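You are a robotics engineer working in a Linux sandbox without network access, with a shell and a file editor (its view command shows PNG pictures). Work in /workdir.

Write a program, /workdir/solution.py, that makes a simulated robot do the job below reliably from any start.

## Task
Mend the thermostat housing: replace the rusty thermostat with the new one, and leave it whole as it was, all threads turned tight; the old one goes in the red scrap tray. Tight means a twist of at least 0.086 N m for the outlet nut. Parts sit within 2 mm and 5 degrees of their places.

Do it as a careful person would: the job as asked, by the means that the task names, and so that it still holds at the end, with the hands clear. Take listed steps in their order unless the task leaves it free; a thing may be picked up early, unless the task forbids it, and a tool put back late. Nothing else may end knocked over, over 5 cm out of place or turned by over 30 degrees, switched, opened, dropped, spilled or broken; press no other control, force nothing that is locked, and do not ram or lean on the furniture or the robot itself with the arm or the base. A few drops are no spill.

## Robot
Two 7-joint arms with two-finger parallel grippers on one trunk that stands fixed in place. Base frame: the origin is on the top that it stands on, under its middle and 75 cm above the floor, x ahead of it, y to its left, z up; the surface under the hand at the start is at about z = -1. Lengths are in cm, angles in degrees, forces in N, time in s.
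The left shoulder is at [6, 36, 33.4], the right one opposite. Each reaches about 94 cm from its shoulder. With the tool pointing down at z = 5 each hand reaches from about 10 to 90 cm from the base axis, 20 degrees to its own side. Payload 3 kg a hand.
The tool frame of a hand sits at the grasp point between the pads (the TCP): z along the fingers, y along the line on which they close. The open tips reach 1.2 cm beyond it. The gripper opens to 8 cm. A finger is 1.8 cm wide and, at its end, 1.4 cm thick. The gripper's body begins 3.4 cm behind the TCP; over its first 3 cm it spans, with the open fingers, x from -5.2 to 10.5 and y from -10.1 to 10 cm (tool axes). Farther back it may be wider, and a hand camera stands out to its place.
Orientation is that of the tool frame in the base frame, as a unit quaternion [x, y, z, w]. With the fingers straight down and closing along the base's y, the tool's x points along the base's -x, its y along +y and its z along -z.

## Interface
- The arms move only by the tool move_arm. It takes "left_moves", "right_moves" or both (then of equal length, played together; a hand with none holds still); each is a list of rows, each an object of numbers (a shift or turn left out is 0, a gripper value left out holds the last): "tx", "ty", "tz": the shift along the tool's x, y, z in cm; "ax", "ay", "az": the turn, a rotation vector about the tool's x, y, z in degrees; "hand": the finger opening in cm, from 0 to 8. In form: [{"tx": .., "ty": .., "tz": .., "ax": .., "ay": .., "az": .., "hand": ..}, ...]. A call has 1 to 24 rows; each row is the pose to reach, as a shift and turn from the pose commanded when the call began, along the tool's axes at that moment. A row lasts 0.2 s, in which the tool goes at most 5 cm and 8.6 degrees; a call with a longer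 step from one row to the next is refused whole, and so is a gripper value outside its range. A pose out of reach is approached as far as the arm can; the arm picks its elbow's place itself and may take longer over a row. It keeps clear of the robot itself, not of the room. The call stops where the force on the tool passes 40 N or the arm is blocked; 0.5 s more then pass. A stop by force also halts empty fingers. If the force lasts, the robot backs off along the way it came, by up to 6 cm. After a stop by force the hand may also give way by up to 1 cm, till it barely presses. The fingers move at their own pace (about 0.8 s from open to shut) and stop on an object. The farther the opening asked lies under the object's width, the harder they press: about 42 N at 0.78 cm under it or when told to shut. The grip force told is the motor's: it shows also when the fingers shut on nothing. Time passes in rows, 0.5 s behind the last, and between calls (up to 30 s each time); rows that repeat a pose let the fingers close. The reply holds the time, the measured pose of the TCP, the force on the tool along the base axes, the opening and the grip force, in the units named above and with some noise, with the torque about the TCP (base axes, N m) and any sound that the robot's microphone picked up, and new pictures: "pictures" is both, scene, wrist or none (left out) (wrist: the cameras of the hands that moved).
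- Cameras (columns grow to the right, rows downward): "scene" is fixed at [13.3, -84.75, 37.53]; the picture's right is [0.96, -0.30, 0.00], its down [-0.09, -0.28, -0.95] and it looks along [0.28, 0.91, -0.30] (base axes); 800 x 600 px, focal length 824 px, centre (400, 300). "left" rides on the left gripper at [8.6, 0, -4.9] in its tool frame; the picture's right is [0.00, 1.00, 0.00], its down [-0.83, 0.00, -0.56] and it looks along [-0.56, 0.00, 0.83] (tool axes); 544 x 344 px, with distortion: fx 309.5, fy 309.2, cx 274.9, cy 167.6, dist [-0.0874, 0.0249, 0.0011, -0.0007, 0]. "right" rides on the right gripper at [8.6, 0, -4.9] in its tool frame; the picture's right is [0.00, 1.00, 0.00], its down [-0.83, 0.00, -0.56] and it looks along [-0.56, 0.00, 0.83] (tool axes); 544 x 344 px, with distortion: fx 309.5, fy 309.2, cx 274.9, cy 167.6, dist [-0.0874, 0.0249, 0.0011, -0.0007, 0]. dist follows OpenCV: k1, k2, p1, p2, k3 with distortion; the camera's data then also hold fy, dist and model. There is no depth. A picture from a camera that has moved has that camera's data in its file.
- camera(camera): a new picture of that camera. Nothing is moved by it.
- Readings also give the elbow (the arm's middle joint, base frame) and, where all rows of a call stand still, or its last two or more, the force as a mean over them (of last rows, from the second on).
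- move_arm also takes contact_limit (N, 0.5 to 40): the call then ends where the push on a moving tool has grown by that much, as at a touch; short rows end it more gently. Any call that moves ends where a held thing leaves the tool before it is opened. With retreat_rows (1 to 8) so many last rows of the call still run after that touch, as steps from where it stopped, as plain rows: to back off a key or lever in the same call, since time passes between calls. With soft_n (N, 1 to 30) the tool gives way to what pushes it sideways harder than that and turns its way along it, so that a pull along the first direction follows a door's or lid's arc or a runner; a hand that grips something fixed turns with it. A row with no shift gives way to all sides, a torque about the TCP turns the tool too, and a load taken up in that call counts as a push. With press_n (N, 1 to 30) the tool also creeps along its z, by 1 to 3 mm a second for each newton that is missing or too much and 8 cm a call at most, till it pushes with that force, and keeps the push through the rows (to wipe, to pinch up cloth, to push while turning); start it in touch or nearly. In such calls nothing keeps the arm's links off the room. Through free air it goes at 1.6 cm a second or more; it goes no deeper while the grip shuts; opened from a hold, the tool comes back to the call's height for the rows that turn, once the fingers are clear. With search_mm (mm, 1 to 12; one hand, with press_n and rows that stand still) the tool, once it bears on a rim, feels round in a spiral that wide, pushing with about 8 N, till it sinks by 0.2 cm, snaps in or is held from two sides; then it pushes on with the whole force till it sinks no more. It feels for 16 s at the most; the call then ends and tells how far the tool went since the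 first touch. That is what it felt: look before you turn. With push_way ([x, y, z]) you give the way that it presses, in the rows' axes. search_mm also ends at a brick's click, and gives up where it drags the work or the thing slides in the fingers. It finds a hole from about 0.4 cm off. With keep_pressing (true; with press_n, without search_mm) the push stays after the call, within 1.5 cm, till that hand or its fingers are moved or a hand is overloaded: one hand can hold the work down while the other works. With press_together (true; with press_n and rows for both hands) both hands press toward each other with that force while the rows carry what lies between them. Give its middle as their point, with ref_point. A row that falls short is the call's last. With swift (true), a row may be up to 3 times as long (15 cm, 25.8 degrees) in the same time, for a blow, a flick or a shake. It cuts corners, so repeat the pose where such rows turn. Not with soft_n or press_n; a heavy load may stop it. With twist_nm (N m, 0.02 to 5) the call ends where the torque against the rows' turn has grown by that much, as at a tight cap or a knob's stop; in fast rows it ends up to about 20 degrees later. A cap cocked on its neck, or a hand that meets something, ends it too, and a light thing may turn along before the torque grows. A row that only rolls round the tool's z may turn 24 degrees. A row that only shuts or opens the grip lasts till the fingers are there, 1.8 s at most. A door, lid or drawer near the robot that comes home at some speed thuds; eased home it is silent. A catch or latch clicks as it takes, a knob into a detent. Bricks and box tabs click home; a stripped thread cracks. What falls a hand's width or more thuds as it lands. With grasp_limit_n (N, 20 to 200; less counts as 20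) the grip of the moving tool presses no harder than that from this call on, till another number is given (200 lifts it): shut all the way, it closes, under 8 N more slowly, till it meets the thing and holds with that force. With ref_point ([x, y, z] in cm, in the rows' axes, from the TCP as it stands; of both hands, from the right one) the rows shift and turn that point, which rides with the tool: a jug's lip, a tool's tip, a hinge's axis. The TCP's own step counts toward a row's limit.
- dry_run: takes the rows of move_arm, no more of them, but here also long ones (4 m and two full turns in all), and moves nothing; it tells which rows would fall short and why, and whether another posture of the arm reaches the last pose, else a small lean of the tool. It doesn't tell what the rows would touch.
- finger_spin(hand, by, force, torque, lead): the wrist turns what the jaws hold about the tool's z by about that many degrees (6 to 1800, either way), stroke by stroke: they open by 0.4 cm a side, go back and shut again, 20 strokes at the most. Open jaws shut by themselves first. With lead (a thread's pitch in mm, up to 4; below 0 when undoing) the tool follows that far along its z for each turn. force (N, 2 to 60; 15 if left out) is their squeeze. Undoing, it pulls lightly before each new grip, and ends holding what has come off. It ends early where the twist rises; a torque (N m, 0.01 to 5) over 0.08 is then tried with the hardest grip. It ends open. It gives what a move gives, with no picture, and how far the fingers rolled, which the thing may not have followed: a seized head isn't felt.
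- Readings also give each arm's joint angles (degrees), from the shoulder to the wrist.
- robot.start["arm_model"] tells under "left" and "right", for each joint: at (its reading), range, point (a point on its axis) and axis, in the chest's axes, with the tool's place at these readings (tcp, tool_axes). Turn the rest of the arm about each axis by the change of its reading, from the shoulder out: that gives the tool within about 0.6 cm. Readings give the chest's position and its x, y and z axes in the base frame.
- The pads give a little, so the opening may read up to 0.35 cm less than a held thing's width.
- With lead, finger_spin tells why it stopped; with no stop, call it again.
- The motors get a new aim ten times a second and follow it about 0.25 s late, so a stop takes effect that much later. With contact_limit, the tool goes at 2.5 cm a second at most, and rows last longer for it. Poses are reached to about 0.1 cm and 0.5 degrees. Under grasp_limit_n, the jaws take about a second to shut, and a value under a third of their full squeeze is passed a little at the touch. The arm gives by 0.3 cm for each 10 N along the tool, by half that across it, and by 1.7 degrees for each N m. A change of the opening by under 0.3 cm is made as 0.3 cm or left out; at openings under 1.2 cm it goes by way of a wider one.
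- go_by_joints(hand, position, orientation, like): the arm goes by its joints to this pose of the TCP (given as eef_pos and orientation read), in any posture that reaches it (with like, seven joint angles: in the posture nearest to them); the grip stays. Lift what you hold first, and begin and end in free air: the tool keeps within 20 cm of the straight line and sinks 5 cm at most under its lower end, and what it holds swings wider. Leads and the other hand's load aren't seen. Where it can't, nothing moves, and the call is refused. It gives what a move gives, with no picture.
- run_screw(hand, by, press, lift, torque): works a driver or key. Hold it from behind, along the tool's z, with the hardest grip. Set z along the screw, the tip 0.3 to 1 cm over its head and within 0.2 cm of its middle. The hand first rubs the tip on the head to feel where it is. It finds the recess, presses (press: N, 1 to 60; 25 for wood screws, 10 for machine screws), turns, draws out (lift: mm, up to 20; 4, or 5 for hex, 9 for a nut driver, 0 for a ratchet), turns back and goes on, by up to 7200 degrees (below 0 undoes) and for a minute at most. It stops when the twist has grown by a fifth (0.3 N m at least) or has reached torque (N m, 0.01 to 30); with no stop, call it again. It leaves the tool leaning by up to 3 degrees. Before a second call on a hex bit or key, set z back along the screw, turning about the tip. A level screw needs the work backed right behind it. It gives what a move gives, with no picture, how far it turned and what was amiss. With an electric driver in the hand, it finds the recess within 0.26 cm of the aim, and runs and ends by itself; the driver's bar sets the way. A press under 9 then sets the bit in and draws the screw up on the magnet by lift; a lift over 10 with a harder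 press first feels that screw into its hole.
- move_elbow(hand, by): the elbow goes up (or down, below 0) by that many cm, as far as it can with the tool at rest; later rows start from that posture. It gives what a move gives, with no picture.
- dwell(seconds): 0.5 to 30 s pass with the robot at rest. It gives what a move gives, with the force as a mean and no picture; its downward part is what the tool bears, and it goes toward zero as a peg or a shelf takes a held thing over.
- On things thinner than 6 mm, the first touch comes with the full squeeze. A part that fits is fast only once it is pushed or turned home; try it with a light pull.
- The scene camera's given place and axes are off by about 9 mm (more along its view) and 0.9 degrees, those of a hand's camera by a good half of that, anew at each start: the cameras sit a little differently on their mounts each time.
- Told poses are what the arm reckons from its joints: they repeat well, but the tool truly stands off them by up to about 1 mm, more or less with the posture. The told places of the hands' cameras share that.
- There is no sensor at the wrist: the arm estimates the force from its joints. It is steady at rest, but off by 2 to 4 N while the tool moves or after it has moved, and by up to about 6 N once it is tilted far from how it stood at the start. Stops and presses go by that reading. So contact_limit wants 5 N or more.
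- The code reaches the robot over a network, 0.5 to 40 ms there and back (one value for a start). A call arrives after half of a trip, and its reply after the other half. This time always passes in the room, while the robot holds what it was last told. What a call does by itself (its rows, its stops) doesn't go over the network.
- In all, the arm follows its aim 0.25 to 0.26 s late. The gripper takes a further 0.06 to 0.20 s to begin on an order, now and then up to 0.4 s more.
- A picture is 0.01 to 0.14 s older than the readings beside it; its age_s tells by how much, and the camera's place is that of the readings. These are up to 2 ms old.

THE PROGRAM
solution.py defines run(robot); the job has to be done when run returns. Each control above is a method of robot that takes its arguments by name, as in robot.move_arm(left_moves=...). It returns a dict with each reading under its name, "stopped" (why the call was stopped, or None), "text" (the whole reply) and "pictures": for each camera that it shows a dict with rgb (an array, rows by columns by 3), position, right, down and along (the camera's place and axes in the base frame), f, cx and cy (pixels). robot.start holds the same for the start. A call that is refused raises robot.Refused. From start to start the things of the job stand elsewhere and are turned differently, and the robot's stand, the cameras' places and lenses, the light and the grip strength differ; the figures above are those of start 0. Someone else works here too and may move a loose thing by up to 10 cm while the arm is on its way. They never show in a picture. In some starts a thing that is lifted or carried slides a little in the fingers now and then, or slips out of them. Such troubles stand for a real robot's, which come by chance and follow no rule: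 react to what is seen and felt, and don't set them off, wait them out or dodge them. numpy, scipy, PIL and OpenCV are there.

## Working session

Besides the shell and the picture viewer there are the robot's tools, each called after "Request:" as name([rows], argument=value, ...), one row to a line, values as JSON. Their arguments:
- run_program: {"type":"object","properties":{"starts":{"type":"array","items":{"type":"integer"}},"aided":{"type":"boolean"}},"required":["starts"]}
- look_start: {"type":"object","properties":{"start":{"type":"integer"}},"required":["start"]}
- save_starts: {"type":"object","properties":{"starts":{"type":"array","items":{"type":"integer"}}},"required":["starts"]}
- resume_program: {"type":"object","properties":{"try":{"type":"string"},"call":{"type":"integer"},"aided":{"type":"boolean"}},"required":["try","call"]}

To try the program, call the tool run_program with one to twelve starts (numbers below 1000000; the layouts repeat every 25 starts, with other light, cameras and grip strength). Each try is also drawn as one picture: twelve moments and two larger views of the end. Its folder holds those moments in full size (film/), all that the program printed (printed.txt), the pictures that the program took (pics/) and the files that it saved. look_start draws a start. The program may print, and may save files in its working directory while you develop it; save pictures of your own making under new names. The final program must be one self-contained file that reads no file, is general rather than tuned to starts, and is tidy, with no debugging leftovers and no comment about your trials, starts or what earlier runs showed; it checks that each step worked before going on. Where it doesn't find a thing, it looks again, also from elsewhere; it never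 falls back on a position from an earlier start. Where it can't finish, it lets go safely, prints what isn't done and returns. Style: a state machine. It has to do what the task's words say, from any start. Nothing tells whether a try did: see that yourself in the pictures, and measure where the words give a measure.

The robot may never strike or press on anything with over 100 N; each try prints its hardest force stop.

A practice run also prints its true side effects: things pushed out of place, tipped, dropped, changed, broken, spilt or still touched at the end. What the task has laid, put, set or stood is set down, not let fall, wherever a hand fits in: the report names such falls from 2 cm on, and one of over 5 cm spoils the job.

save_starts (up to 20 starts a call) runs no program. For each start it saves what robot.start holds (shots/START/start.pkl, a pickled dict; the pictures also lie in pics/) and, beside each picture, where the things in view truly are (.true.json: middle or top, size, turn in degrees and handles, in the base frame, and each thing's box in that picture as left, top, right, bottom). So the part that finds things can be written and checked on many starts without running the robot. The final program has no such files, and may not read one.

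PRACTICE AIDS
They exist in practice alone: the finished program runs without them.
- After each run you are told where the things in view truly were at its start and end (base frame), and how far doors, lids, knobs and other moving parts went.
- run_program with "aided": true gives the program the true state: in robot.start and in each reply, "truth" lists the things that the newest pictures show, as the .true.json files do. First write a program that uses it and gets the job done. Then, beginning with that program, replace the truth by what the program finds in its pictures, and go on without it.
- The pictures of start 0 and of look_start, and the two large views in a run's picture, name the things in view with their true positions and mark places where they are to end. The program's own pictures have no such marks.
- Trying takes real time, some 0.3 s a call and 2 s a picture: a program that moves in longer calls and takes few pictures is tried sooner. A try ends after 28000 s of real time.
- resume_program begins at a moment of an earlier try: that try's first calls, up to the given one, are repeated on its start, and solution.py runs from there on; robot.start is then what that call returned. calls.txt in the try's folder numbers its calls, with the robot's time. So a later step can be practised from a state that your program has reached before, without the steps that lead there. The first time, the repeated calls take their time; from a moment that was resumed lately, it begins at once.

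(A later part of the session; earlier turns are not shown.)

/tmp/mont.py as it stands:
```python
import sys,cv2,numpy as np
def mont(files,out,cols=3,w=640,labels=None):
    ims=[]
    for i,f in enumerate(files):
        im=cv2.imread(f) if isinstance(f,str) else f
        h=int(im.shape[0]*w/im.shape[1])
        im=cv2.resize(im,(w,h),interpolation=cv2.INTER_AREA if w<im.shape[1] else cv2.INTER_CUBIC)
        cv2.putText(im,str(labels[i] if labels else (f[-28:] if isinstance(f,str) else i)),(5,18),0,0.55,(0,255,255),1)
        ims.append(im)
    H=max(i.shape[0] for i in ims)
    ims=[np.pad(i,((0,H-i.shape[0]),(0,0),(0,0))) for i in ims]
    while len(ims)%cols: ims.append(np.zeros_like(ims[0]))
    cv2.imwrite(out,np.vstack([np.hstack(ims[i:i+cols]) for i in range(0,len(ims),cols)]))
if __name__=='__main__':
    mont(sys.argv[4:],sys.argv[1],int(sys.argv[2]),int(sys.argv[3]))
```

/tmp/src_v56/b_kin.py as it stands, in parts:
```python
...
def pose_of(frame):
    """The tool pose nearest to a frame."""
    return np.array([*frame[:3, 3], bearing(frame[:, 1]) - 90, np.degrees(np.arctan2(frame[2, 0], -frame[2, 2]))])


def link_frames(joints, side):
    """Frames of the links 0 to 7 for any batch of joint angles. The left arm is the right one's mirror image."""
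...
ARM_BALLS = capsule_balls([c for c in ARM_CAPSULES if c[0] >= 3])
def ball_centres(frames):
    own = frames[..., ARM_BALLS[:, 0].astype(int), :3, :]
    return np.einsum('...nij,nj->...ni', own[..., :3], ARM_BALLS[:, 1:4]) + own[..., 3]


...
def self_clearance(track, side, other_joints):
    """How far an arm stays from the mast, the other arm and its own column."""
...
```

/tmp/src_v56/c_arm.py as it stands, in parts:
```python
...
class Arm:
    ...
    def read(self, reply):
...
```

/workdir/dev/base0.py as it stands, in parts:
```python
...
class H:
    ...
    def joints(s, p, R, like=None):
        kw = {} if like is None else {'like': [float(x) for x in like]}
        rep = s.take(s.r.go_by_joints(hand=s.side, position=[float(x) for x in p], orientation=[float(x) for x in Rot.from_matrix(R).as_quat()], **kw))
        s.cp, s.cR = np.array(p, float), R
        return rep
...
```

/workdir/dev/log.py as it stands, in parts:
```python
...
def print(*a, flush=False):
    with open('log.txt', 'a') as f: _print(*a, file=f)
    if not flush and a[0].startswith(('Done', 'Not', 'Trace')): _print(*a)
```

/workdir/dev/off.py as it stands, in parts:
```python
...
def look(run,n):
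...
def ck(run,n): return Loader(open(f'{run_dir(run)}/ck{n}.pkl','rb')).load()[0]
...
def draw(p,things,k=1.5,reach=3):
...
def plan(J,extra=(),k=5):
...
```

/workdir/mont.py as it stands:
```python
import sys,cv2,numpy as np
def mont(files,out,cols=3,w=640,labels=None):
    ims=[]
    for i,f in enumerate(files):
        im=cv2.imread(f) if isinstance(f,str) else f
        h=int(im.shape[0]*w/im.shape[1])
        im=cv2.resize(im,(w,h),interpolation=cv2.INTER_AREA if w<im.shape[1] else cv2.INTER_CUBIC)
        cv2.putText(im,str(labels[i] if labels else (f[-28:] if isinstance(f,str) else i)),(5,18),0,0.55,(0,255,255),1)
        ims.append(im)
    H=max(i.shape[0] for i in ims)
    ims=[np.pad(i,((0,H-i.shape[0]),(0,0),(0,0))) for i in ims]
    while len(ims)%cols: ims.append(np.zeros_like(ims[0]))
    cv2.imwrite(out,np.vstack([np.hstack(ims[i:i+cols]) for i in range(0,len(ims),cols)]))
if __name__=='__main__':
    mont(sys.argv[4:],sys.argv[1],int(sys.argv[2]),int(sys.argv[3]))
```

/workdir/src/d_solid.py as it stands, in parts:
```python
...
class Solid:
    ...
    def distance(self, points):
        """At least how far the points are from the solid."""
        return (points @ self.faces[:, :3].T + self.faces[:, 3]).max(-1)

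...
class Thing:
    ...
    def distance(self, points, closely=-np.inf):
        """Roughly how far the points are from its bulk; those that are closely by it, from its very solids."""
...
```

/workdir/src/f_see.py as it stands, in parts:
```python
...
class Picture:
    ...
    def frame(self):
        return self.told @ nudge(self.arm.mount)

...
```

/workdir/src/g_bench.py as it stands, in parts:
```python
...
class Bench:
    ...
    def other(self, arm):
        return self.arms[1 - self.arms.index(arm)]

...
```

```bash
cd /workdir && cat src/i_job.py; cat dev/log.py
```

```text
# ---------------------------------------------------------------- the job

class State(Enum):
    SURVEY = auto()
    CALIBRATE = auto()
    CHOOSE = auto()
    UNDO_NUT = auto()
    REMOVE_OUTLET = auto()
    SCRAP_OLD = auto()
    FIT_NEW = auto()
    FIT_OUTLET = auto()
    FIT_NUT = auto()
    TIGHTEN_NUT = auto()
    PUT_BACK = auto()
    FINISH = auto()
    RECOVER = auto()
    SEARCH = auto()
    STAND_UP = auto()
    MAKE_WAY = auto()
    GIVE_UP = auto()
    DONE = auto()


# Rounds of views for the left hand; the right hand takes their mirror images.
SURVEY_VIEWS = [[(35, 30, 42, -60, 0), (35, 30, 42, -120, 0), (35, 30, 42, -180, 0)],
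                [(33, 24, 42, -155, -22), (33, 24, 42, -30, -22)],
                [(32, 40, 42, 0, 0), (32, 40, 42, 40, -15)]]
# How well a thing has to match after each round; with more of the table seen, the best match is more surely right.
SURVEY_MATCHES = (0.22, 0.16, 0.1)
OUTLET_GRIP, LUG_GRIP = Grip(3.6, 3.26, 5.0, tilts=(0, -15, 15, -28, 30)), Grip(-0.2, 1.84, 3.4)
NECK_GRIP, BODY_GRIP = Grip(8.8, 3.26, 5.0, tilts=(0, -15, 15)), Grip(4.3, 6.92, 8.0, range(0, 360, 60), (0,))
NUT_SWEEP, THREAD_START, LAST_FLATS = 38, 8, 9
UNSCREWED = frame_at((0, 0, THREAD_FLATS * PITCH / 6), THREAD_START)
PATIENCE = 8


class Job:
    """The state machine: each state's method does one step, checks it and returns the next state."""

    def __init__(self, robot):
        thermostat_grip = Grip(3.15, 1.97, 3.6)
        self.housing = Thing('housing', HOUSING, grip=NECK_GRIP)
        self.outlet = Thing('outlet', OUTLET, period=120, grip=OUTLET_GRIP)
        self.nuts = [Thing('nut', NUT, period=60, grip=Grip(0.3, 1.27, 2.2, range(0, 360, 60))) for _ in STUDS]
        self.old = Thing('rusty thermostat', thermostat_solids('brown', 'brown'), period=ROUND, grip=thermostat_grip)
        self.new = Thing('new thermostat', thermostat_solids('grey', 'rubber'), period=ROUND, grip=thermostat_grip)
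        self.tray = Thing('scrap tray', TRAY, period=180)
        self.leaflet = Thing('leaflet', LEAFLET)
        self.seats = {nut: frame_at((*stud, NUT_SEAT), bearing(-stud)) for nut, stud in zip(self.nuts, STUDS)}
        self.seats[self.outlet] = frame_at((0, 0, OUTLET_SEAT))
        self.seats[self.old] = frame_at((0, 0, THERMOSTAT_SEAT))
        self.housing.bear(dict(self.seats))
        self.seats[self.new] = self.seats[self.old]
        self.bench = Fitter(robot, self.housing, [self.tray, self.leaflet, self.new])
        self.twists = {}
        self.interrupted, self.failures = None, Counter()

    def survey(self):
        """Find the housing, the tray, the leaflet and the new thermostat."""
        bench, pictures, missing = self.bench, [], list(self.bench.things)
        for views, match in zip(SURVEY_VIEWS, SURVEY_MATCHES):
            for arm in bench.arms:
                arm.move([*arm.pose[:2], 42, *arm.pose[3:]], opening=8)
                for view in views:
                    arm.move(np.multiply(view, (1, arm.sign, 1, arm.sign, 1)))
                    pictures.append(bench.look(arm))
                seat_camera([picture for picture in pictures if picture.arm is arm])
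            for thing in list(missing):
                frames = [frame_at((18, 0, bench.table), yaw) for yaw in range(0, thing.period, 10)]
                found = [other for other in bench.things if other not in missing]
                for picture, other in product(pictures, found):
                    picture.hide_thing(other)
                if spot(pictures, thing, frames, (40, 60), found, count=16, rise=0.3) > match:
                    missing.remove(thing)
            if not missing:
                bench.set_table(self.housing.place[2])
                bench.map_table(pictures, self.leaflet)
                return State.CALIBRATE
        raise Trouble('not found: ' + ', '.join(thing.name for thing in missing))

    def calibrate(self):
        """Begin with the arm that stands farther from the housing."""
        bench = self.bench
        bench.take_up(max(bench.arms, key=lambda arm: -arm.sign * self.housing.place[1]))
        bench.calibrate(self.housing)
        bench.set_table(self.housing.place[2])
        return State.CHOOSE

    def choose(self):
        """Tell the next step from what stands where."""
        bench, fitted = self.bench, self.housing.parts
        opening, loose_nut = self.new not in fitted, any(nut in fitted and nut not in self.twists for nut in self.nuts)
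        bolted = any(nut in fitted and self.flats_up(nut) < THREAD_FLATS / 2 for nut in self.nuts)
        self.housing.grip = NECK_GRIP if bolted else None if self.outlet in fitted else BODY_GRIP
        self.outlet.grip = OUTLET_GRIP
        due = {State.SEARCH: bench.lost,
               State.CALIBRATE: not any(arm.calibrated for arm in bench.arms),
               State.MAKE_WAY: bench.hemmed_in and self.housing.grip,
               State.STAND_UP: self.fallen(),
               State.UNDO_NUT: opening and loose_nut,
               State.REMOVE_OUTLET: opening and self.outlet in fitted,
               State.SCRAP_OLD: self.old not in self.tray.parts,
               State.FIT_NEW: opening,
               State.FIT_OUTLET: self.outlet not in fitted,
               State.TIGHTEN_NUT: loose_nut,
               State.FIT_NUT: len(self.twists) < len(self.nuts),
               State.PUT_BACK: self.housing in bench.homes}
        return next((state for state in due if due[state]), State.FINISH)

    def fallen(self):
        """The things that do not stand on the table and that a hand may get at."""
        return [thing for thing in self.bench.things if not (self.bench.stands(thing) or thing in self.bench.hemmed_in)]

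    def nut_costs(self, frames, change):
        """What it costs to turn the hardest nut with the housing in each frame, at a price for changing arms."""
        bench = self.bench
        tasks = np.array([swept(grasp_pose(nut, frame @ self.seats[nut], yaw), NUT_SWEEP)
                          for frame in frames for nut in self.nuts for yaw in (0, 180)])
        costs = [bench.rate(arm, tasks, spare=self.housing)[0] + change * (arm is not bench.arm) for arm in bench.arms]
        return np.reshape(costs, (2, len(frames), 3, 2)).min(3).max(2).min(0)

    def make_room(self, bearable):
        """Where the hands have too little room to turn the nuts, stand the housing in the open."""
        here = self.nut_costs([self.housing.frame], 0)[0]
        if self.housing.grip and here > bearable:
            frame, cost = self.open_place()
            if cost < here - 2:
                self.move_housing(frame)

    def open_place(self):
        """The frame in which the housing is easiest to work on, and what that costs."""
        housing = self.housing
        places = self.bench.free_places(housing, 0.0, (housing.place + HUB) / 2, 24, 3.0)
        if not (places and self.bench.hemmed_in):
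            places.append(housing.place)
        moves = list(product(places, (0, -25, 25, -50, 50)))
        frames = [frame_at(place, housing.yaw + turn) for place, turn in moves]
        parked = [nut.place for nut in self.nuts if nut in self.bench.things]
        effort = [np.linalg.norm(place - housing.place) / 8 + abs(turn) / 40
                  + sum(max(14 - np.linalg.norm(place - other), 0) for other in parked) for place, turn in moves]
        return min(zip(frames, self.nut_costs(frames, 2) + effort), key=lambda option: option[1])

    def move_housing(self, frame):
        bench, housing = self.bench, self.housing
        goal = Goal([frame], host=housing)
        bench.fetch(housing, goal)
        bench.homes.setdefault(housing, frame_at((*housing.place[:2], bench.table), housing.yaw))
        bench.set_down(goal)

    def flats_up(self, nut):
        """By how many flats a nut on its stud is undone."""
        return round((self.housing.parts[nut][2, 3] - NUT_SEAT) / PITCH * 6)

    def reach_nut(self, nut):
        self.bench.reach(nut, [(0, 0), (180, 0)], lambda arm: np.array([0, 4]), NUT_SWEEP)
        self.bench.arm.move(raised(self.bench.arm.pose, TURNING_RISE))
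        self.bench.workplace.frame = self.housing.frame

    def undo_nut(self):
        """Take one nut off and stand it on the table."""
        bench, housing = self.bench, self.housing
        nut = next(nut for nut in self.nuts if nut in housing.parts)
        self.make_room(AWKWARD * (0.5 if nut is self.nuts[0] else 1.5))
        self.reach_nut(nut)
        arm = bench.arm
        if not self.flats_up(nut):
            wrench_nut(arm, 0, 30)
        bench.screw(nut, THREAD_FLATS + 1 - self.flats_up(nut))
        for flat in range(24):
            middle = arm.pose if flat else raised(arm.pose, -TURNING_RISE)
            arm.move(turned(middle, -30))
            arm.jaws(0)
            arm.move(turned(middle, THREAD_START))
            if not bench.is_threaded(housing):
                break
            arm.move(turned(middle, 30))
            arm.jaws(NUT_SLACK)
            arm.move(raised(middle, PITCH / 6))
        else:
            raise Trouble('a nut does not come off')
        housing.bear({**housing.parts, nut: self.seats[nut] @ UNSCREWED})
        bench.lift(nut)
        bench.park()
        return State.CHOOSE

    def remove_outlet(self):
        """Draw the outlet off its studs and stand it on the table."""
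        self.bench.shift(self.outlet, Goal(self.bench.parking(self.outlet, (self.housing.place + HUB) / 2)))
        return State.CHOOSE

    def is_scrapped(self):
        """Whether the hand camera shows the rusty thermostat in the scrap tray."""
        self.bench.find(self.tray)
        inside = np.stack(np.meshgrid(np.arange(-6.0, 7), np.arange(-4.0, 5), 2.5), -1)[:, :, 0]
        return np.sum(plan_view([self.bench.look()], carried(self.tray.frame, inside), ['rust'])[0] > 0.4) >= 5

    def scrap_old(self):
        """Stand the rusty thermostat in the scrap tray."""
        bench, tray = self.bench, self.tray
        seats = [frame_at((x, 0, TRAY_FLOOR), yaw) for x in (0, -2, 2) for yaw in self.old.grip.yaws]
        bench.bring(self.old, Goal(tray.frame @ seats, host=tray))
        seat = bench.hover(tray, seats, 0.6)
        bench.lower(tray.frame @ seat)
        bench.release(seat, tray)
        if not self.is_scrapped():
            raise bench.lose(self.old, 'is not in the scrap tray')
        return State.CHOOSE

    def fit(self, part, seats, depth, tilt):
        bench, housing = self.bench, self.housing
        bench.bring(part, Goal(housing.frame @ seats, host=housing, tilt=tilt))
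        bench.release(bench.insert(housing, seats, depth, 0.14), housing)
        if not bench.sits(part, bench.look()):
            raise bench.lose(part, 'does not sit right')

    def fit_new(self):
        """Seat the new thermostat."""
        self.fit(self.new, [frame_at((0, 0, THERMOSTAT_SEAT), yaw) for yaw in self.new.grip.yaws], 0.45, SUNK_TILT)
        return State.CHOOSE

    def fit_outlet(self):
        """Slide the outlet back over the studs."""
        self.make_room(1.5 * AWKWARD)
        self.fit(self.outlet, [self.seats[self.outlet]], STUD_TOP - OUTLET_SEAT, max(OUTLET_GRIP.tilts))
        return State.CHOOSE

    def fit_nut(self):
        """Start one nut on its thread."""
        bench, housing = self.bench, self.housing
        nut = min((nut for nut in self.nuts if nut not in housing.parts), key=lambda nut: nut in bench.hemmed_in)
        seats = [self.seats[nut] @ UNSCREWED @ frame_at(0, yaw) for yaw in (0, 180)]
        self.make_room(1.5 * AWKWARD)
        bench.bring(nut, Goal(housing.frame @ seats, host=housing, tilt=0, sweep=NUT_SWEEP))
        bench.insert(housing, seats, 0.4, 0.09, NUT_SWEEP)
        arm = bench.arm
        middle = turned(raised(arm.pose, 0.1), -THREAD_START)
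        arm.move(turned(middle, -30))
        if not bench.is_threaded(housing):
            raise Trouble('a nut has not caught its thread')
        bench.let_go(seats[0] @ frame_at(0, -THREAD_START), housing)
        arm.jaws(NUT_SLACK)
        arm.move(raised(middle, TURNING_RISE))
        return State.TIGHTEN_NUT

    def tighten_nut(self):
        """Run the started nut down and turn it till the twist says that it is tight."""
        bench = self.bench
        nut = next(nut for nut in self.nuts if nut in self.housing.parts and nut not in self.twists)
        if np.linalg.norm(bench.arm.position - grasp_pose(nut, bench.frame(nut), 0)[:3]) > 0.6:
            self.reach_nut(nut)
        bench.screw(nut, min(LAST_FLATS - self.flats_up(nut), 0))
        twist = bench.tighten(nut)
        self.housing.bear({**self.housing.parts, nut: self.seats[nut]})
        bench.arm.move(raised(bench.arm.pose, 3.5), step=1.0)
        if not bench.sits(nut, bench.look()):
            raise Trouble('a nut does not bear on the outlet')
        self.twists[nut] = twist
        return State.CHOOSE

    def put_back(self):
        """Return the housing to where it was taken from."""
        self.move_housing(self.bench.homes[self.housing])
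        del self.bench.homes[self.housing]
        return State.CHOOSE

    def finish(self):
        """Take the hand clear of the work."""
        self.bench.withdraw()
        print('Done. Twists of the nuts:', ', '.join(f'{twist:.2f} N m' for twist in self.twists.values()))
        return State.DONE

    def recover(self):
        """Empty the hand after a step that failed."""
        bench = self.bench
        if not bench.arm or self.failures[self.interrupted] > PATIENCE:
            return State.GIVE_UP
        bench.balks.update([thing for thing in bench.hemmed_in if bench.balks[thing] < 3])
        bench.free_hand()
        return State.CHOOSE

    def search(self):
        """Find a lost thing: in its seat, or else wherever it lies."""
        bench, housing, thing = self.bench, self.housing, self.bench.lost[-1]
        if housing in bench.things:
            if not bench.arm.calibrated:
                bench.calibrate(housing)
            seat = self.seats[thing] @ UNSCREWED if thing in self.nuts else self.seats.get(thing)
            if seat is not None and bench.finds_seated(thing, housing, seat):
                return State.CHOOSE
        bench.search(thing, housing.place + (0, 0, OUTLET_SEAT))
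        if bench.stands(thing):
            del self.failures[State.STAND_UP]
        return State.CHOOSE

    def stand_up(self):
        """Stand a fallen part on the table.

        Where no hand gets at it, the outlet is taken by its top lug, and the rusty thermostat may stay in the tray.
        """
        bench, part = self.bench, self.fallen()[0]
        try:
            bench.pick_up_fallen(part)
        except OutOfReach:
            if part is self.old and self.tray.distance(carried(part.frame, part.corners.mean(0)[None])) < 0:
                bench.detach(part)
                self.tray.bear({part: np.linalg.inv(self.tray.frame) @ part.frame})
                return State.CHOOSE
            if part is not self.outlet:
                raise
            part.grip = LUG_GRIP._replace(beside=1.05 * STUDS[np.argmax(STUDS @ part.frame[2, :2])])
            bench.pick_up_fallen(part)
        bench.park()
        return State.CHOOSE

    def make_way(self):
        """Move the neighbour that hinders most away from a thing that no hand gets at; after a failure, the next."""
        bench = self.bench
        sought = next(iter(bench.hemmed_in))
        movable = [thing for thing in bench.things
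                   if thing.grip and bench.stands(thing) and thing not in bench.hemmed_in]
        movable.sort(key=lambda thing: thing.distance(sought.place[None]) - thing.top)
        neighbour = movable and movable[self.failures[State.MAKE_WAY] % len(movable)]
        try:
            if neighbour is self.housing:
                self.move_housing(self.open_place()[0])
            elif neighbour:
                bench.shift(neighbour, Goal(bench.parking(neighbour, (neighbour.place + HUB) / 2)))
        finally:
            bench.hemmed_in.clear()
        if sought in bench.things and not bench.stands(sought):
            bench.miss(sought)
        return State.CHOOSE

    def give_up(self):
        """Let go safely and tell what is left."""
        bench = self.bench
        for step in (bench.free_hand, bench.lay_down, bench.withdraw) if bench.arm else ():
            with suppress(Trouble, bench.robot.Refused):
                step()
        done = {'scrapping the rusty thermostat': self.old in self.tray.parts,
                'seating the new thermostat': self.new in self.housing.parts,
                'refitting the outlet': self.new in self.housing.parts and self.outlet in self.housing.parts,
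                'tightening the nuts': len(self.twists) == len(self.nuts),
                'putting the housing back': self.housing not in bench.homes}
        print('Not done:', ', '.join(step for step in done if not done[step]) or 'taking the hand clear')
        return State.DONE

    def work(self, state):
        while state is not State.DONE:
            try:
                state = getattr(self, state.name.lower())()
            except (Trouble, self.bench.robot.Refused) as trouble:
                print(f'{state.name}: {trouble}')
                if state is not State.RECOVER:
                    self.interrupted = state
                self.failures[self.interrupted] += 1
                state = State.RECOVER


def run(robot):
    Job(robot).work(State.SURVEY)


# ================================================================ development layer
import pickle, time, os, traceback, functools
cv2.setNumThreads(1)
np.set_printoptions(precision=2, suppress=True, linewidth=220)
RESUME = None
def PATCH(job): pass
class Proxy:
    def __init__(s, robot): s.r, s.start, s.Refused, s.n, s.clock, s.truth = robot, robot.start, robot.Refused, 0, 0, []
    def __getattr__(s, name):
        def call(**kw):
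            s.n += 1
            rep = getattr(s.r, name)(**kw)
            s.clock = rep.get('clock', s.clock)
            if rep.get('truth'): s.truth = rep['truth']
            if name in ('move_arm', 'go_by_joints'):
                ex = ' | '.join(l for l in rep['text'].split('\n') if not l.startswith(('clock', 'left', 'right', 'chest')))
                if rep['stopped'] or 'sound' in ex.lower() or 'hear' in ex.lower(): say('!!', name, ex[:300])
            if name == 'dry_run' and 'fall short' in rep['text']: say('dry:', rep['text'][:160].replace('\n', ' '))
            return rep
        return call
NUT_IN_JAWS = np.array([[-1, 0, 0, 0], [0, 1, 0, 0], [0, 0, -1, 1.5], [0, 0, 0, 1.0]])
P = None; DEPTH = 0; LOOKS = []
def say(*a): print(f'{P.n:4d} {P.clock:6.0f}', ' ' * DEPTH, *[round(float(x), 2) if isinstance(x, float) else x for x in a], flush=True)
NAMES = {'housing': 'thermostat housing', 'outlet': 'water outlet', 'nut': 'outlet nut', 'scrap tray': 'red scrap tray'}
def truth_of(thing, frame=None):
    frame = thing.frame if frame is None else frame
    T = [np.array([*t.get('centre', t.get('top')), t['yaw'], t.get('tilt', 0)]) for t in P.truth if t['name'] == NAMES.get(thing.name, thing.name)]
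    if not T: return ''
    t = min(T, key=lambda t: np.linalg.norm(t[:3] - frame[:3, 3]))
    mid = {'housing': (-.63, -.43, 4.2), 'outlet': (1.25, 0, 3), 'nut': (0, 0, .55), 'scrap tray': (0, 0, 1.5), 'leaflet': (9.65, 0, 13.25)}.get(thing.name, (0, 0, 2.08))
    return f'err {carried(frame, np.array(mid)) - t[:3]} {wrap(bearing(frame[:, 0]) - t[3] - 90, thing.period):.1f} tilt {t[4]:.0f}'
def trace(cls, name, after=None, before=None):
    f = getattr(cls, name) if cls else globals()[name]
    @functools.wraps(f)
    def g(*a, **k):
        global DEPTH
        if before: say(name, *before(*a, **k))
        DEPTH += 1
        try: r = f(*a, **k)
        except Trouble as e:
            if not getattr(e, 'told', 0): e.told = 1; say('TROUBLE in', name, e, *LAST.pop('cost', []))
            raise
        finally: DEPTH -= 1
        if after:
            out = after(r, *a, **k)
            if out is not None: say(name, *out)
        return r
    if cls: setattr(cls, name, g)
    else: globals()[name] = g
LAST = {}
def _al(r, pics, thing, *a, **k): LAST['share'], LAST['frame'] = r, thing.frame
trace(None, 'align', _al)
trace(None, 'spot', lambda r, p, t, *a, **k: (t.name, r, t.place, t.yaw, t.lean, truth_of(t)))
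trace(None, 'tumble', lambda r, p, t, o, place, table: (t.name, r, 'at', place, t.place, 'lean', t.lean, 'way', bearing(t.frame[:, 2]), truth_of(t)))
trace(None, 'likely_places', lambda r, p, t, *a: (t.name, len(p), *r[:4], 'true', *[(x.get('centre', x.get('top')), x.get('tilt', 0)) for x in P.truth if x['name'] == NAMES.get(t.name, t.name)]))
trace(None, 'seat_camera', lambda r, p: (p[0].arm.side, p[0].arm.mount[:3]))
def _look(r, b, *a):
    LOOKS.append(dict(n=P.n, side=r.arm.side, frame=r.arm.frame, gap=r.arm.gap, mount=r.arm.mount, colour=r.arm.table_colour, truth=P.truth, joints=[x.joints for x in b.arms],
                      things=[(t.name, t.frame, [(q.name, f) for q, f in t.parts.items()]) for t in b.around(None)], held=bool(b.held)))
trace(Bench, 'look', _look)
trace(Bench, 'sees', lambda r, b, t, *p: (t.name, r, LAST['share'], t.place, t.yaw, truth_of(t)))
_rt = Bench.rate
def _rate(b, arm, *a, **k):
    LAST['in'] = LAST.get('in', 0) + 1
    r = _rt(b, arm, *a, **k)
    LAST['in'] -= 1
    if not LAST['in']: LAST.setdefault('cost', []).append(f'{arm.side[0]}{r[0].min():.0f}')
    return r
Bench.rate = _rate
trace(Bench, 'approach', lambda r, b, tasks, *a, **k: (b.arm.side, b.arm.pose, 'cost', *LAST.pop('cost'), 'q', b.arm.joints.round()))
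trace(Bench, 'take_up', before=lambda b, arm: (arm.side,))
trace(Bench, 'calibrate', lambda r, b, t: (LAST['share'], b.arm.mount[:3], np.degrees(b.arm.mount[3:]), t.place, truth_of(t)))
trace(Arm, 'settle', lambda r, a, pose, tol: (a.position - pose[:3], wrap(pose_of(a.frame) - pose)[3:], 'F', a.force))
trace(Fitter, 'grasp', lambda r, b, part: (part.name, b.arm.gap, b.arm.reply[b.arm.side + '_grasp_force'], b.hold[:3, 3], 'F', b.arm.force))
def _hold(r, b, pic):
    f = np.linalg.inv(b.arm.frame) @ LAST['frame']
    return (b.held.name, LAST['share'], 'gap', b.arm.gap, 'fit', f[:3, 3], Rotation.from_matrix(f[:3, :3] @ LAST['hold'][:3, :3].T).as_rotvec(degrees=True).round(1), 'hold', LAST['hold'][:3, 3], 'SLID' if b.hold is not LAST['hold'] else '', truth_of(b.held))
_ch = Fitter.check_hold
def _ch2(b, pic):
    LAST['hold'] = b.hold
    return _ch(b, pic)
Fitter.check_hold = _ch2
trace(Fitter, 'check_hold', _hold)
def _move(r, a, *path, **k):
    if k.get('step', 9) <= 0.2: return (a.position - a.pose[:3], 'F', a.force, a.gap)
trace(Arm, 'go', _move)
def _play(r, a, poses, openings=None, **k):
    if len(poses) == 1 and openings is None: LAST.setdefault('steps', []).append(f'{a.gap * 100 - 100:.0f}/{a.twist * 100:.0f}')
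trace(Arm, 'play', _play)
trace(Fitter, 'is_threaded', lambda r, b, h: (r, LAST['share'], carried(LAST['frame'], within(h.frame, b.arm.pose[:3])) - b.arm.pose[:3], np.degrees(np.arccos(min(LAST['frame'][2, 2], 1)))))
trace(Fitter, 'sits', lambda r, b, part, pic: (part.name, r, LAST['share'], carried(part.frame - b.frame(part), part.corners.mean(0)), part.lean, truth_of(part, b.frame(part))))
trace(Fitter, 'finds_seated', lambda r, b, part, *a: (part.name, r))
def _pt(r, arm, a, b):
    n = Thing('nut', NUT, arm.frame @ NUT_IN_JAWS, 60)
    return (b - a, r, *LAST.pop('steps', [])[-26:], truth_of(n), 'hyaw', [t['yaw'] for t in P.truth if 'housing' in t['name']])
_wr = wrench_nut
def wrench_nut(*a, **k):
    LAST.pop('steps', 0)
    return _wr(*a, **k)
trace(None, 'wrench_nut', _pt)
trace(None, 'plan_view', lambda r, p, pts, paints: (int((r[0] > .4).sum()), r[0].max()) if paints == ['rust'] else None)
class Saver(pickle.Pickler):
    def persistent_id(s, o): return 'robot' if o is P else o.__name__ if isinstance(o, type) and globals().get(o.__name__) is o and o.__name__ != 'Counter' else None
class Loader(pickle.Unpickler):
    def persistent_load(s, i): return P if i == 'robot' else globals()[i]
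def _state(state):
    def before(job):
        with open(f'ck{P.n}.pkl', 'wb') as f: Saver(f).dump((job, state.name))
        pickle.dump(LOOKS, open('looks.pkl', 'wb'))
        return ('=========', f'cpu {time.process_time():.0f}')
    return before
for _s in State:
    if hasattr(Job, _s.name.lower()) and _s.name != 'CHOOSE': trace(Job, _s.name.lower(), before=_state(_s))
_run = run
def run(robot):
    global P
    P = Proxy(robot)
    try:
        if RESUME:
            P.n = RESUME[1]
            job, name = Loader(open(f'/workdir/runs/{RESUME[0]}/ck{RESUME[1]}.pkl', 'rb')).load()
            PATCH(job)
            job.work(State[name])
        else: _run(P)
    except Exception: print(traceback.format_exc()[-1500:])
    pickle.dump(LOOKS, open('looks.pkl', 'wb'))
    say('END')
_print = print
def print(*a, flush=False):
    with open('log.txt', 'a') as f: _print(*a, file=f)
    if not flush and a[0].startswith(('Done', 'Not', 'Trace')): _print(*a)
```

```bash
cd /workdir && cat dev/batch.sh && cat /tmp/S.sh && cat dev/dr.sh && (export OMP_NUM_THREADS=1 OPENBLAS_NUM_THREADS=1; timeout 400 python dev/sim.py same 0 1,2,3 2>&1 | tail -8)
```

```text
#!/bin/bash
# batch.sh mode drops first last
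cd /workdir; export OMP_NUM_THREADS=1 OPENBLAS_NUM_THREADS=1
export SRC=/tmp/src_snap_$$; cp -r src $SRC
python dev/sim.py $1 $2 $3 $4 2 > /tmp/b_$$_0 2>&1 &
python dev/sim.py $1 $2 $(($3+1)) $4 2 > /tmp/b_$$_1 2>&1; wait
sort -n /tmp/b_$$_[01] > /tmp/res_$1$2.txt; rm -r $SRC
grep "FAIL\|\[" /tmp/res_$1$2.txt | cut -c1-200 | sed 's/no hand gets there/oor/g'
awk '{n++; ok+=$3=="OK"; g+=substr($4,2); d+=substr($5,2); w+=$7; h+=$9; c+=$11} END{print "'$1$2'", ok"/"n, "grasps", g/n, "drops", d/n, "worst", w/n, "hard", h/n, "cpu", c/n}' /tmp/res_$1$2.txt
#!/bin/bash
awk -v a=$2 -v b=$3 '$1+0>=a && $1+0<=b' /workdir/runs/$1/log.txt | sed "s,head pan[^|]*| ,,; s,; the commanded.*,,; s,  *, ,g" | cut -c1-${4:-150}
#!/bin/bash
for d in "$@"; do echo == $d; grep "DROP\|tumble\|TROUBLE\|stand_up ===\|!! " /workdir/runs/$d/log.txt | grep -v "made drop\|slipped out" | sed "s,head pan[^|]*| ,,; s,; the commanded.*,,; s,=======.*,,; s,  *, ,g" | cut -c1-170 | uniq -f2; done
1 L1 OK g10 d0 worst 23 hard 0 cpu 9 
2 L2 OK g10 d0 worst 25 hard 0 cpu 8 
3 L3 OK g12 d0 worst 34 hard 1 cpu 10 
```

```bash
cd /workdir && /tmp/S.sh 056_start808 505 560 230
```

```text
 505 880 settle [0.02 0.02 0.02] [ 0.13 -0.14] F [0.6 1.7 1.3]
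 507 880 grasp outlet 3.28 41.9 [-0.01 -0. 4.82] F [0.8 1.7 1.4]
 509 882 check_hold outlet 0.89 gap 3.28 fit [-0.01 -0.06 4.83] [ 0.6 -0.2 0.1] hold [-0.01 -0. 4.82] err [ 0.09 -0.05 0.02] 0.2 tilt 0
 512 884 approach left [ 39.99 29.02 6.17 -59.87 -0.14] cost l9 l33 q [ 36. 8. -20. 164. 18. 8. -60.]
 513 884 check_hold outlet 0.89 gap 3.28 fit [ 0. -0.05 4.83] [ 0.4 -0.2 -0. ] hold [-0.01 -0. 4.82] err [ 0.06 -0. 0.04] 0.1 tilt 0
 515 885 check_hold outlet 0.88 gap 3.28 fit [ 0.02 -0.05 4.84] [ 0.4 -0.2 0. ] hold [-0.01 -0. 4.82] err [0.13 0.01 0.05] 0.1 tilt 0
 516 888 go [-0. -0.04 0.11] F [-1.3 -0.1 0.9] 3.28
 520 890 sees outlet True 0.89 [39.93 29.01 -0.18] -59.79 err [0.06 0.03 0.02] 0.2 tilt 0
 523 893 approach left [ 39.93 29.01 8.32 -59.79 0. ] cost l1 r1 l5 l15 r18 q [ 40. 3. -27. 165. 5. 12. -51.]
 524 893 sees outlet True 0.89 [39.95 29.01 -0.18] -59.81 err [0.08 0.03 0.02] 0.2 tilt 0
 526 894 sees outlet True 0.9 [39.95 29.01 -0.18] -59.78 err [0.08 0.03 0.02] 0.2 tilt 0
 527 895 settle [-0. 0.05 -0.02] [ 0.19 -0.08] F [ 0.2 -1.5 2.5]
 529 898 settle [-0.03 0. 0.04] [ 0.19 -0.08] F [ 0.2 -0.9 2.2]
 531 900 grasp outlet 3.28 42.3 [-0.02 -0. 4.84] F [ 0.4 -0.8 2.1]
 533 901 check_hold outlet 0.86 gap 3.28 fit [-0.04 -0.04 4.85] [ 0.7 -0.2 0.1] hold [-0.02 -0. 4.84] err [0.11 0. 0.02] 0.2 tilt 0
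 533 901 take_up left
 539 912 !! move_arm stops so far: 1, the hardest at 49 N | stopped in row 12 (left hand): the force on the tool passed its limit at 49 N (the readings are from after the stop)
 539 912 TROUBLE in approach the left arm stopped: stopped in row 12 (left hand): the force on the tool passed its limit at 49 N (the readings are from after the stop)
 539 912 recover ========= cpu 54
 541 913 check_hold outlet 0.93 gap 3.28 fit [0.49 0.01 4.95] [ 0.1 5.7 -2.8] hold [-0.02 -0. 4.84] SLID err [ 0.08 -0.06 0.02] 0.6 tilt 3
 544 917 !! move_arm stops so far: 2, the hardest at 49 N | stopped in row 8 (left hand): the force on the tool passed its limit at 46 N (the readings are from after the stop)
 544 917 TROUBLE in approach the left arm stopped: stopped in row 8 (left hand): the force on the tool passed its limit at 46 N (the readings are from after the stop)
 544 917 recover ========= cpu 55
 546 918 check_hold outlet 0.92 gap 3.28 fit [ 0.46 -0.03 4.94] [ 0.1 0.1 -0.1] hold [0.49 0.01 4.95] err [0.06 0.02 0.03] -0.4 tilt 1
 550 928 approach left [ 34.01 -28.99 14.18 -180. -5.78] cost l17 l33 q [ 46. 45. 25. 85. -14. 57. -107.]
 551 928 check_hold outlet 0.92 gap 3.28 fit [ 0.41 -0.01 4.93] [-0.3 -0.4 -0.1] hold [0.49 0.01 4.95] err [ 0.04 0.03 -0.01] -0.3 tilt 0
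 551 928 TROUBLE in recover something stands where the outlet was to go
 551 928 recover ========= cpu 55
 553 929 check_hold outlet 0.92 gap 3.28 fit [0.45 0. 4.92] [-0.4 -0.4 0. ] hold [0.49 0.01 4.95] err [ 0.01 0.05 -0.05] -0.2 tilt 0
 556 935 approach left [ 24.01 -28.99 6.97 -180. -5.78] cost l16 l41 q [ 52. 46. 25. 95. -17. 46. -97.]
 557 935 check_hold outlet 0.96 gap 3.28 fit [0.45 0.03 4.89] [ 0. -0.1 0. ] hold [0.49 0.01 4.95] err [ 0.05 -0.06 -0.04] 0.5 tilt 1
 557 935 TROUBLE in recover something stands where the outlet was to go
 557 935 recover ========= cpu 56
 559 936 check_hold outlet 0.96 gap 3.28 fit [0.46 0.02 4.9 ] [ 0. -0.1 -0. ] hold [0.49 0.01 4.95] err [ 0.08 -0.06 -0.04] 0.5 tilt 1
```

```bash
cd /workdir && ls runs/056_start808 | head -50; sed -n 530,548p runs/056_start808/calls.txt | cut -c1-300; /tmp/S.sh 056_start808 0 40 200; cat dev/off.py; ls runs/056_start808/pics | tail -5
```

```text
ck0.pkl
ck114.pkl
ck116.pkl
ck118.pkl
ck14.pkl
ck149.pkl
ck209.pkl
ck271.pkl
ck290.pkl
ck292.pkl
ck294.pkl
ck33.pkl
ck331.pkl
ck359.pkl
ck414.pkl
ck472.pkl
ck474.pkl
ck476.pkl
ck491.pkl
ck539.pkl
ck544.pkl
ck551.pkl
ck557.pkl
ck571.pkl
ck623.pkl
ck625.pkl
ck627.pkl
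ck629.pkl
ck631.pkl
ck633.pkl
ck635.pkl
ck637.pkl
ck639.pkl
log.txt
looks.pkl
pics
printed.txt
solution.py
 0 0 survey ========= cpu 0
 7 8 seat_camera left [ 0.4 -0.4 -0.15]
 14 17 seat_camera right [ 0.1 -0.2 0.15]
 14 17 spot housing 0.45 [21.15 -2.41 -0.35] -25.63 0.0 err [ 0.09 -0.12 -0.15] 0.4 tilt 0
 14 17 spot scrap tray 0.62 [19.68 18.77 -0.51] 91.73 0.0 
 14 17 spot leaflet 0.35 [35. -0.84 -0.91] 5.3 0.0 
 14 17 spot new thermostat 0.62 [ 11.53 -22.42 -0.5 ] -0.5 0.0 err [-0.17 -0.02 -0.32] 0.5 tilt 0
 14 17 calibrate ========= cpu 4
 14 17 take_up left
 21 38 approach left [ 20.89 -2.1 13.65 -50. 0. ] cost l1 q [ 57. -1. 12. 154. 0. 27. 18.]
 23 39 sees housing True 0.9 [21.15 -2.32 -0.35] -25.51 err [ 0.09 -0.04 -0.15] 0.5 tilt 0
 26 43 approach left [ 21.41 -2.1 13.65 -130. 0. ] cost l1 q [ 56. -1. 12. 154. 0. 26. -62.]
 28 43 sees housing True 0.91 [21.1 -2.34 -0.35] -25.47 err [ 0.05 -0.06 -0.15] 0.5 tilt 0
 31 47 approach left [ 21.5 -2.61 13.65 -210. 0. ] cost l1 q [ 55. 0. 13. 154. -0. 26. -142.]
 33 48 sees housing True 0.85 [21.08 -2.29 -0.35] -25.56 err [ 0.03 -0.01 -0.15] 0.4 tilt 0
 33 48 calibrate 0.87 [ 0.42 -0.45 -0.21] [-0.15 -0.1 0.29] [21.12 -2.3 -0.18] err [ 0.06 -0.01 0.02] 0.2 tilt 0
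 33 48 undo_nut ========= cpu 6
 36 54 approach left [ 21.12 -2.3 13.52 -205.85 0. ] cost l2 r3 l2 r2 l1 r1 l0 q [ 55. -0. 13. 154. 0. 26. -138.]
 37 54 sees housing True 0.84 [21.13 -2.28 -0.18] -25.94 err [0.08 0.01 0.02] 0.1 tilt 0
 39 55 sees housing True 0.83 [21.12 -2.31 -0.18] -25.88 err [ 0.07 -0.02 0.02] 0.1 tilt 0
 40 56 settle [0.01 0.03 0.04] [-0.14 -0.03] F [-0.2 1.3 1.3]
UNDO_NUT: the left arm stopped: made drop
RECOVER: the nut has slipped out of the fingers
REMOVE_OUTLET: the left arm stopped: made drop
RECOVER: the outlet has slipped out of the fingers
FIT_NEW: the left arm stopped: made drop
RECOVER: the new thermostat has slipped out of the fingers
FIT_OUTLET: the left arm stopped: stopped in row 12 (left hand): the force on the tool passed its limit at 49 N (the readings are from after the stop)
RECOVER: the left arm stopped: stopped in row 8 (left hand): the force on the tool passed its limit at 46 N (the readings are from after the stop)
RECOVER: something stands where the outlet was to go
RECOVER: something stands where the outlet was to go
FIT_NUT: no hand gets there
FIT_NUT: no hand gets there
FIT_NUT: no hand gets there
FIT_NUT: no hand gets there
FIT_NUT: no hand gets there
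FIT_NUT: no hand gets there
FIT_NUT: no hand gets there
FIT_NUT: no hand gets there
FIT_NUT: no hand gets there
Not done: tightening the nuts, putting the housing back
import pickle, sys, time, glob, json
sys.path.insert(0,'/workdir')
from mont import mont
for _f in sorted(glob.glob('/workdir/src/*.py')): exec(compile(open(_f).read(),_f,'exec'))
np.set_printoptions(precision=2,suppress=True,linewidth=200)
NUT_IN_JAWS = np.array([[-1, 0, 0, 0], [0, 1, 0, 0], [0, 0, -1, 1.5], [0, 0, 0, 1.0]])
class FakeRobot:
    class Refused(Exception): pass
    def __init__(s):
        s.start={'stopped':None}
        for side in SIDES:
            T=link_frames(READY,side)[7]
            s.start.update({side+'_eef_pos':T[:3,3],side+'_orientation':Rotation.from_matrix(T[:3,:3]).as_quat(),side+'_joint angles':READY,side+'_finger_gap':8,side+'_wrist_force':[0,0,0],side+'_ft_torque':[0,0,0]})
def run_dir(run): return sorted(glob.glob(f'/workdir/runs/{run}'))[-1]
def looks(run): return pickle.load(open(run_dir(run)+'/looks.pkl','rb'))
def fresh(name):
    J=Job(FakeRobot()); t=next(t for t in [J.housing,J.outlet,J.old,J.new,J.tray,J.leaflet,*J.nuts] if t.name==name); t.bear({}); return t
def look(run,n):
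    L=looks(run); k=int(np.argmin([abs(l['n']-n) for l in L])); l=L[k]; f=sorted((f for f in glob.glob(run_dir(run)+'/pics/*.png') if '/000_' not in f),key=lambda f:int(f.split('/')[-1].split('_')[0]))[k][:-4]
    shot=json.load(open(f+'.json')); shot['rgb']=cv2.imread(f+'.png')[...,::-1]
    arm=Arm(FakeRobot(),l['side']); arm.frame,arm.gap,arm.mount,arm.table_colour=l['frame'],l['gap'],l['mount'],l['colour']
    body=MAST_CAPSULES+[c for q,s in zip(l['joints'],SIDES) for c in placed_capsules(q,s,3 if s==l['side'] else 7)]
    T=[]
    for name,fr,parts in l['things']:
        t=fresh(name); t.frame=fr; t.bear({fresh(a):b for a,b in parts})
        if fr is not None: T.append(t)
    return Picture(shot,arm,body),T,l
class Loader(pickle.Unpickler):
    def persistent_load(s,i): return FakeRobot() if i=='robot' else globals()[i]
def ck(run,n): return Loader(open(f'{run_dir(run)}/ck{n}.pkl','rb')).load()[0]
COL=dict(table=(160,80,20),grey=(170,170,170),black=(20,20,20),brass=(0,220,255),rust=(20,70,140),green=(0,200,0),red=(0,0,220))
def classes(p): return np.uint8(sum(p.odds[k][...,None]*np.array(COL[k]) for k in COL))
def draw(p,things,k=1.5,reach=3):
    im=cv2.resize(np.uint8(np.clip((p.rgb[...,::-1]/255)**0.8*255,0,255)),None,fx=k,fy=k,interpolation=cv2.INTER_CUBIC)
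    A=[*things,p.fingers]
    for t in A:
        pts,st,pa=p.outline(t,[o for o in A if o is not t],4.0)
        if len(pts):
            m,s=p.edges(pts,st,pa,reach)
            for u,mi,si in zip(p.pixels(pts),m,s):
                cv2.circle(im,tuple(np.int32(np.round(((u+.5)*k-.5)*8))),10 if k>1.5 else 6,(0,255,0) if si>.15 and abs(mi)<1.2 else (0,0,255) if si>.15 else (255,0,255),-1,cv2.LINE_AA,3)
    return im
def plan(J,extra=(),k=5):
    b=J.bench; im=np.zeros((120*k,131*k,3),np.uint8)+40
    im[np.kron(b.bare[::-1,::-1],np.ones((k,k)))>0]=(120,70,30)
    px=lambda P:np.int32(np.stack([(65.5-P[...,1])*k,(79.5-P[...,0])*k],-1))
    for t in b.things+([b.held] if b.held else []):
        for s in t.solids: cv2.fillConvexPoly(im,cv2.convexHull(px(carried(t.frame,s.corners))),COL.get(s.paint,(200,200,200)))
    for c,r in (((0,0),5),((-3,36),11),((-3,-36),11)): cv2.circle(im,px(np.array(c)),r*k,(255,255,255),2)
    w=b.wall; p=-w[2]*w[:2]; d=np.array([-w[1],w[0]]); cv2.line(im,px(p+99*d),px(p-99*d),(0,0,255),2)
    for p in extra: cv2.circle(im,px(np.array(p)),3,(0,255,0),-1)
    cv2.circle(im,px(b.arm.position),6,(255,0,255),2)
    return im[5*k:95*k]
662_left.png
672_left.json
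672_left.png
676_left.json
676_left.pngsed: can't read runs/056_start808/calls.txt: No such file or directory
```

```bash
cd /workdir && export OMP_NUM_THREADS=1 OPENBLAS_NUM_THREADS=1 && cat > /tmp/t808.py <<'E'
exec(open('/workdir/dev/off.py').read())
R='056_start808'
ims=[]
for n in (539,544):
    J=ck(R,n); b=J.bench
    print(n,b.arm.side,b.arm.pose,b.arm.joints,b.arm.force,'bumps',b.bumps,'wall',b.wall)
    for t in b.things: print('  ',t.name,t.place,round(t.yaw,1))
    b.held.frame=b.arm.frame@b.hold
    c=ball_centres(link_frames(b.arm.joints,b.arm.side))
    d=J.leaflet.distance(c,3.0)-ARM_BALLS[:,4]; print('leaflet',d.min(),ARM_BALLS[d.argmin()],c[d.argmin()])
    d=-(c[:,:2]@b.wall[:2]+b.wall[2])-ARM_BALLS[:,4]; print('wall',d.min(),ARM_BALLS[d.argmin()],c[d.argmin()])
    print('self',self_clearance(b.arm.joints[None],b.arm.side,b.other(b.arm).joints)[0])
    ims.append(plan(J,c[:,:2]))
cv2.imwrite('/workdir/view/a.png',np.hstack(ims))
E
python /tmp/t808.py
```

```text
539 left [ 26.03  -3.27  21.86 -36.99  -3.26] [ 55.5  -9.5   7.8 149.    0.1  37.3  26.2] [1.3 1.1 8.4] bumps [array([24.78, -3.85, 13.98])] wall [  1.     0.05 -63.1 ]
   scrap tray [19.42 18.17 -0.18] 91.3
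   leaflet [35.   -0.84 -0.18] 5.3
   housing [24.8  -3.87 -0.18] -24.8
   nut [ 29.92 -20.98  -0.18] -90.5
   nut [ 10.88 -13.    -0.18] -119.7
   nut [ 23.96 -20.05  -0.17] -59.7
leaflet 7.97335555241761 [6.  8.8 4.  0.  4.6] [25.02 -2.25 46.5 ]
wall 29.661919719102514 [ 7.   0.   7.7 -9.2  3. ] [30.32  3.3  30.99]
self [13.43]
544 left [ 28.24  -8.24  21.58 -49.16  -6.7 ] [ 55.4  -1.6   8.1 141.5  -1.5  33.4  15.6] [ 0.7 -2.6  7.6] bumps [array([24.78, -3.85, 13.98]), array([ 38.  , -35.99,  14.37])] wall [  1.     0.05 -63.1 ]
   scrap tray [19.42 18.17 -0.18] 91.3
   leaflet [35.   -0.84 -0.18] 5.3
   housing [24.8  -3.87 -0.18] -24.8
   nut [ 29.92 -20.98  -0.18] -90.5
   nut [ 10.88 -13.    -0.18] -119.7
   nut [ 23.96 -20.05  -0.17] -59.7
leaflet 7.568750798922482 [6.  8.8 4.  0.  4.6] [26.56 -5.91 46.14]
wall 26.798384838043013 [ 7.   0.   7.7 -9.2  3. ] [33.45 -2.37 30.66]
self [13.18]
```

View /workdir/view/a.png

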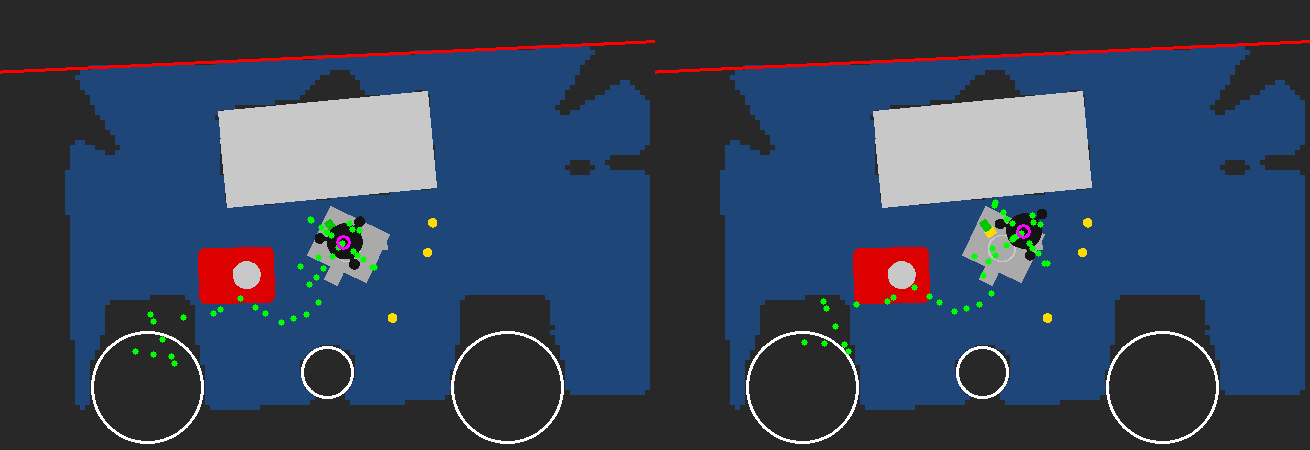

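```bash
cd /workdir && export OMP_NUM_THREADS=1 OPENBLAS_NUM_THREADS=1 && cat > /tmp/t808b.py <<'E'
exec(open('/workdir/dev/off.py').read())
R='056_start808'
ims=[]
for n in (3,513,533,541,546,551):
    p,T,l=look(R,n); im=draw(p,[t for t in T if t.name=='leaflet'],1.0); cv2.putText(im,str(l['n']),(5,20),0,.7,(0,255,255),2); ims.append(im)
    print(l['n'],pose_of(l['frame']),[(t['name'],t.get('centre',t.get('top')),t['yaw'],t.get('tilt')) for t in l['truth'] if 'leaf' in t['name'] or 'outlet' == t['name'][-6:]])
cv2.imwrite('/workdir/view/a.png',np.vstack([np.hstack(ims[:3]),np.hstack(ims[3:])]))
E
python /tmp/t808b.py; /tmp/S.sh 056_start808 476 505 200
```

```text
3 [ 34.98  30.01  41.94 -60.    -0.1 ] [('water outlet', [22.2, -2.8, 8.0], -116.0, 0), ('leaflet', [44.7, 0.2, 13.1], -85.0, 0)]
513 [ 40.02  28.99   6.16 -59.75  -0.08] [('water outlet', [40.6, 27.9, 4.3], -150.0, 0), ('leaflet', [44.9, 0.1, 13.1], -86.0, 0)]
533 [ 39.96  29.     5.56 -59.59  -0.08] [('water outlet', [40.5, 27.9, 3.7], -150.0, 0), ('leaflet', [44.9, 0.1, 13.1], -86.0, 0)]
541 [ 26.01  -3.21  21.95 -36.98  -3.08] [('water outlet', [26.9, -3.8, 19.9], -125.0, 3), ('leaflet', [38.4, -23.2, 14.8], -42.0, 12)]
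546 [ 28.26  -8.25  21.68 -49.03  -6.62] [('water outlet', [29.1, -9.2, 19.7], -136.0, 1), ('leaflet', [37.1, -30.0, 15.1], -49.0, 15)]
551 [  34.01  -28.91   13.96 -179.9    -6.07] [('water outlet', [32.7, -29.0, 12.0], 93.0, 0), ('leaflet', [35.0, -50.5, 13.1], -53.0, 0)]
 476 841 search ========= cpu 48
 479 846 approach left [ 23.52 -1.14 10.72 -65. 0. ] cost l0 q [ 66. 4. -1. 154. 0. 21. -0.]
 484 850 approach left [ 24.56 -4.19 10.72 -130. 0. ] cost l4 q [ 58. 8. 6. 148. -2. 23. -63.]
 489 855 approach left [ 24.48 -3.71 10.72 -210. 0. ] cost l1 q [ 51. 8. 14. 149. -5. 23. -142.]
 491 856 sees housing True 0.81 [24.82 -3.9 -0.18] -24.84 err [ 0.07 -0.03 0.02] 0.2 tilt 0
 491 856 sits new thermostat True 0.73 [ 0.01 -0.04 0. ] 0.3 err [ 0.02 -0.1 0. ] 0.2 tilt 0
 491 856 sees housing True 0.88 [24.79 -3.87 -0.18] -24.81 err [0.04 0.01 0.02] 0.2 tilt 0
 491 856 sits new thermostat True 0.95 [-0.04 -0.01 0.02] 0.31 err [-0.01 -0.07 0. ] 0.2 tilt 0
 491 856 sees housing True 0.93 [24.8 -3.87 -0.18] -24.84 err [0.05 0.01 0.02] 0.2 tilt 0
 491 856 sits new thermostat True 0.94 [-0.04 0.05 0.01] 0.42 err [ 0. -0.07 0. ] 0.2 tilt 0
 491 856 finds_seated new thermostat True
 491 856 fit_outlet ========= cpu 48
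 491 856 take_up left
 494 864 TROUBLE in approach no hand gets there l2 r2 l1 r1 l23 l20 r21 l2 l20 r21
 497 872 approach left [ 40.93 29.06 10.62 -58.79 0. ] cost l3 r3 l1 r1 l3 r3 l20 l20 r21 q [ 35. -3. -25. 164. -4. 18. -45.]
 498 872 sees outlet True 0.94 [40.9 29.08 -0.18] -58.81 err [0.04 0.01 0.02] 0.2 tilt 0
 500 874 sees outlet True 0.9 [40.93 29.05 -0.18] -58.79 err [ 0.08 -0.02 0.02] 0.2 tilt 0
 503 876 settle [-0.04 0.01 0.07] [0.13 0.01] F [-1.6 -0.1 1.6]
 505 880 settle [0.02 0.02 0.02] [ 0.13 -0.14] F [0.6 1.7 1.3]
```

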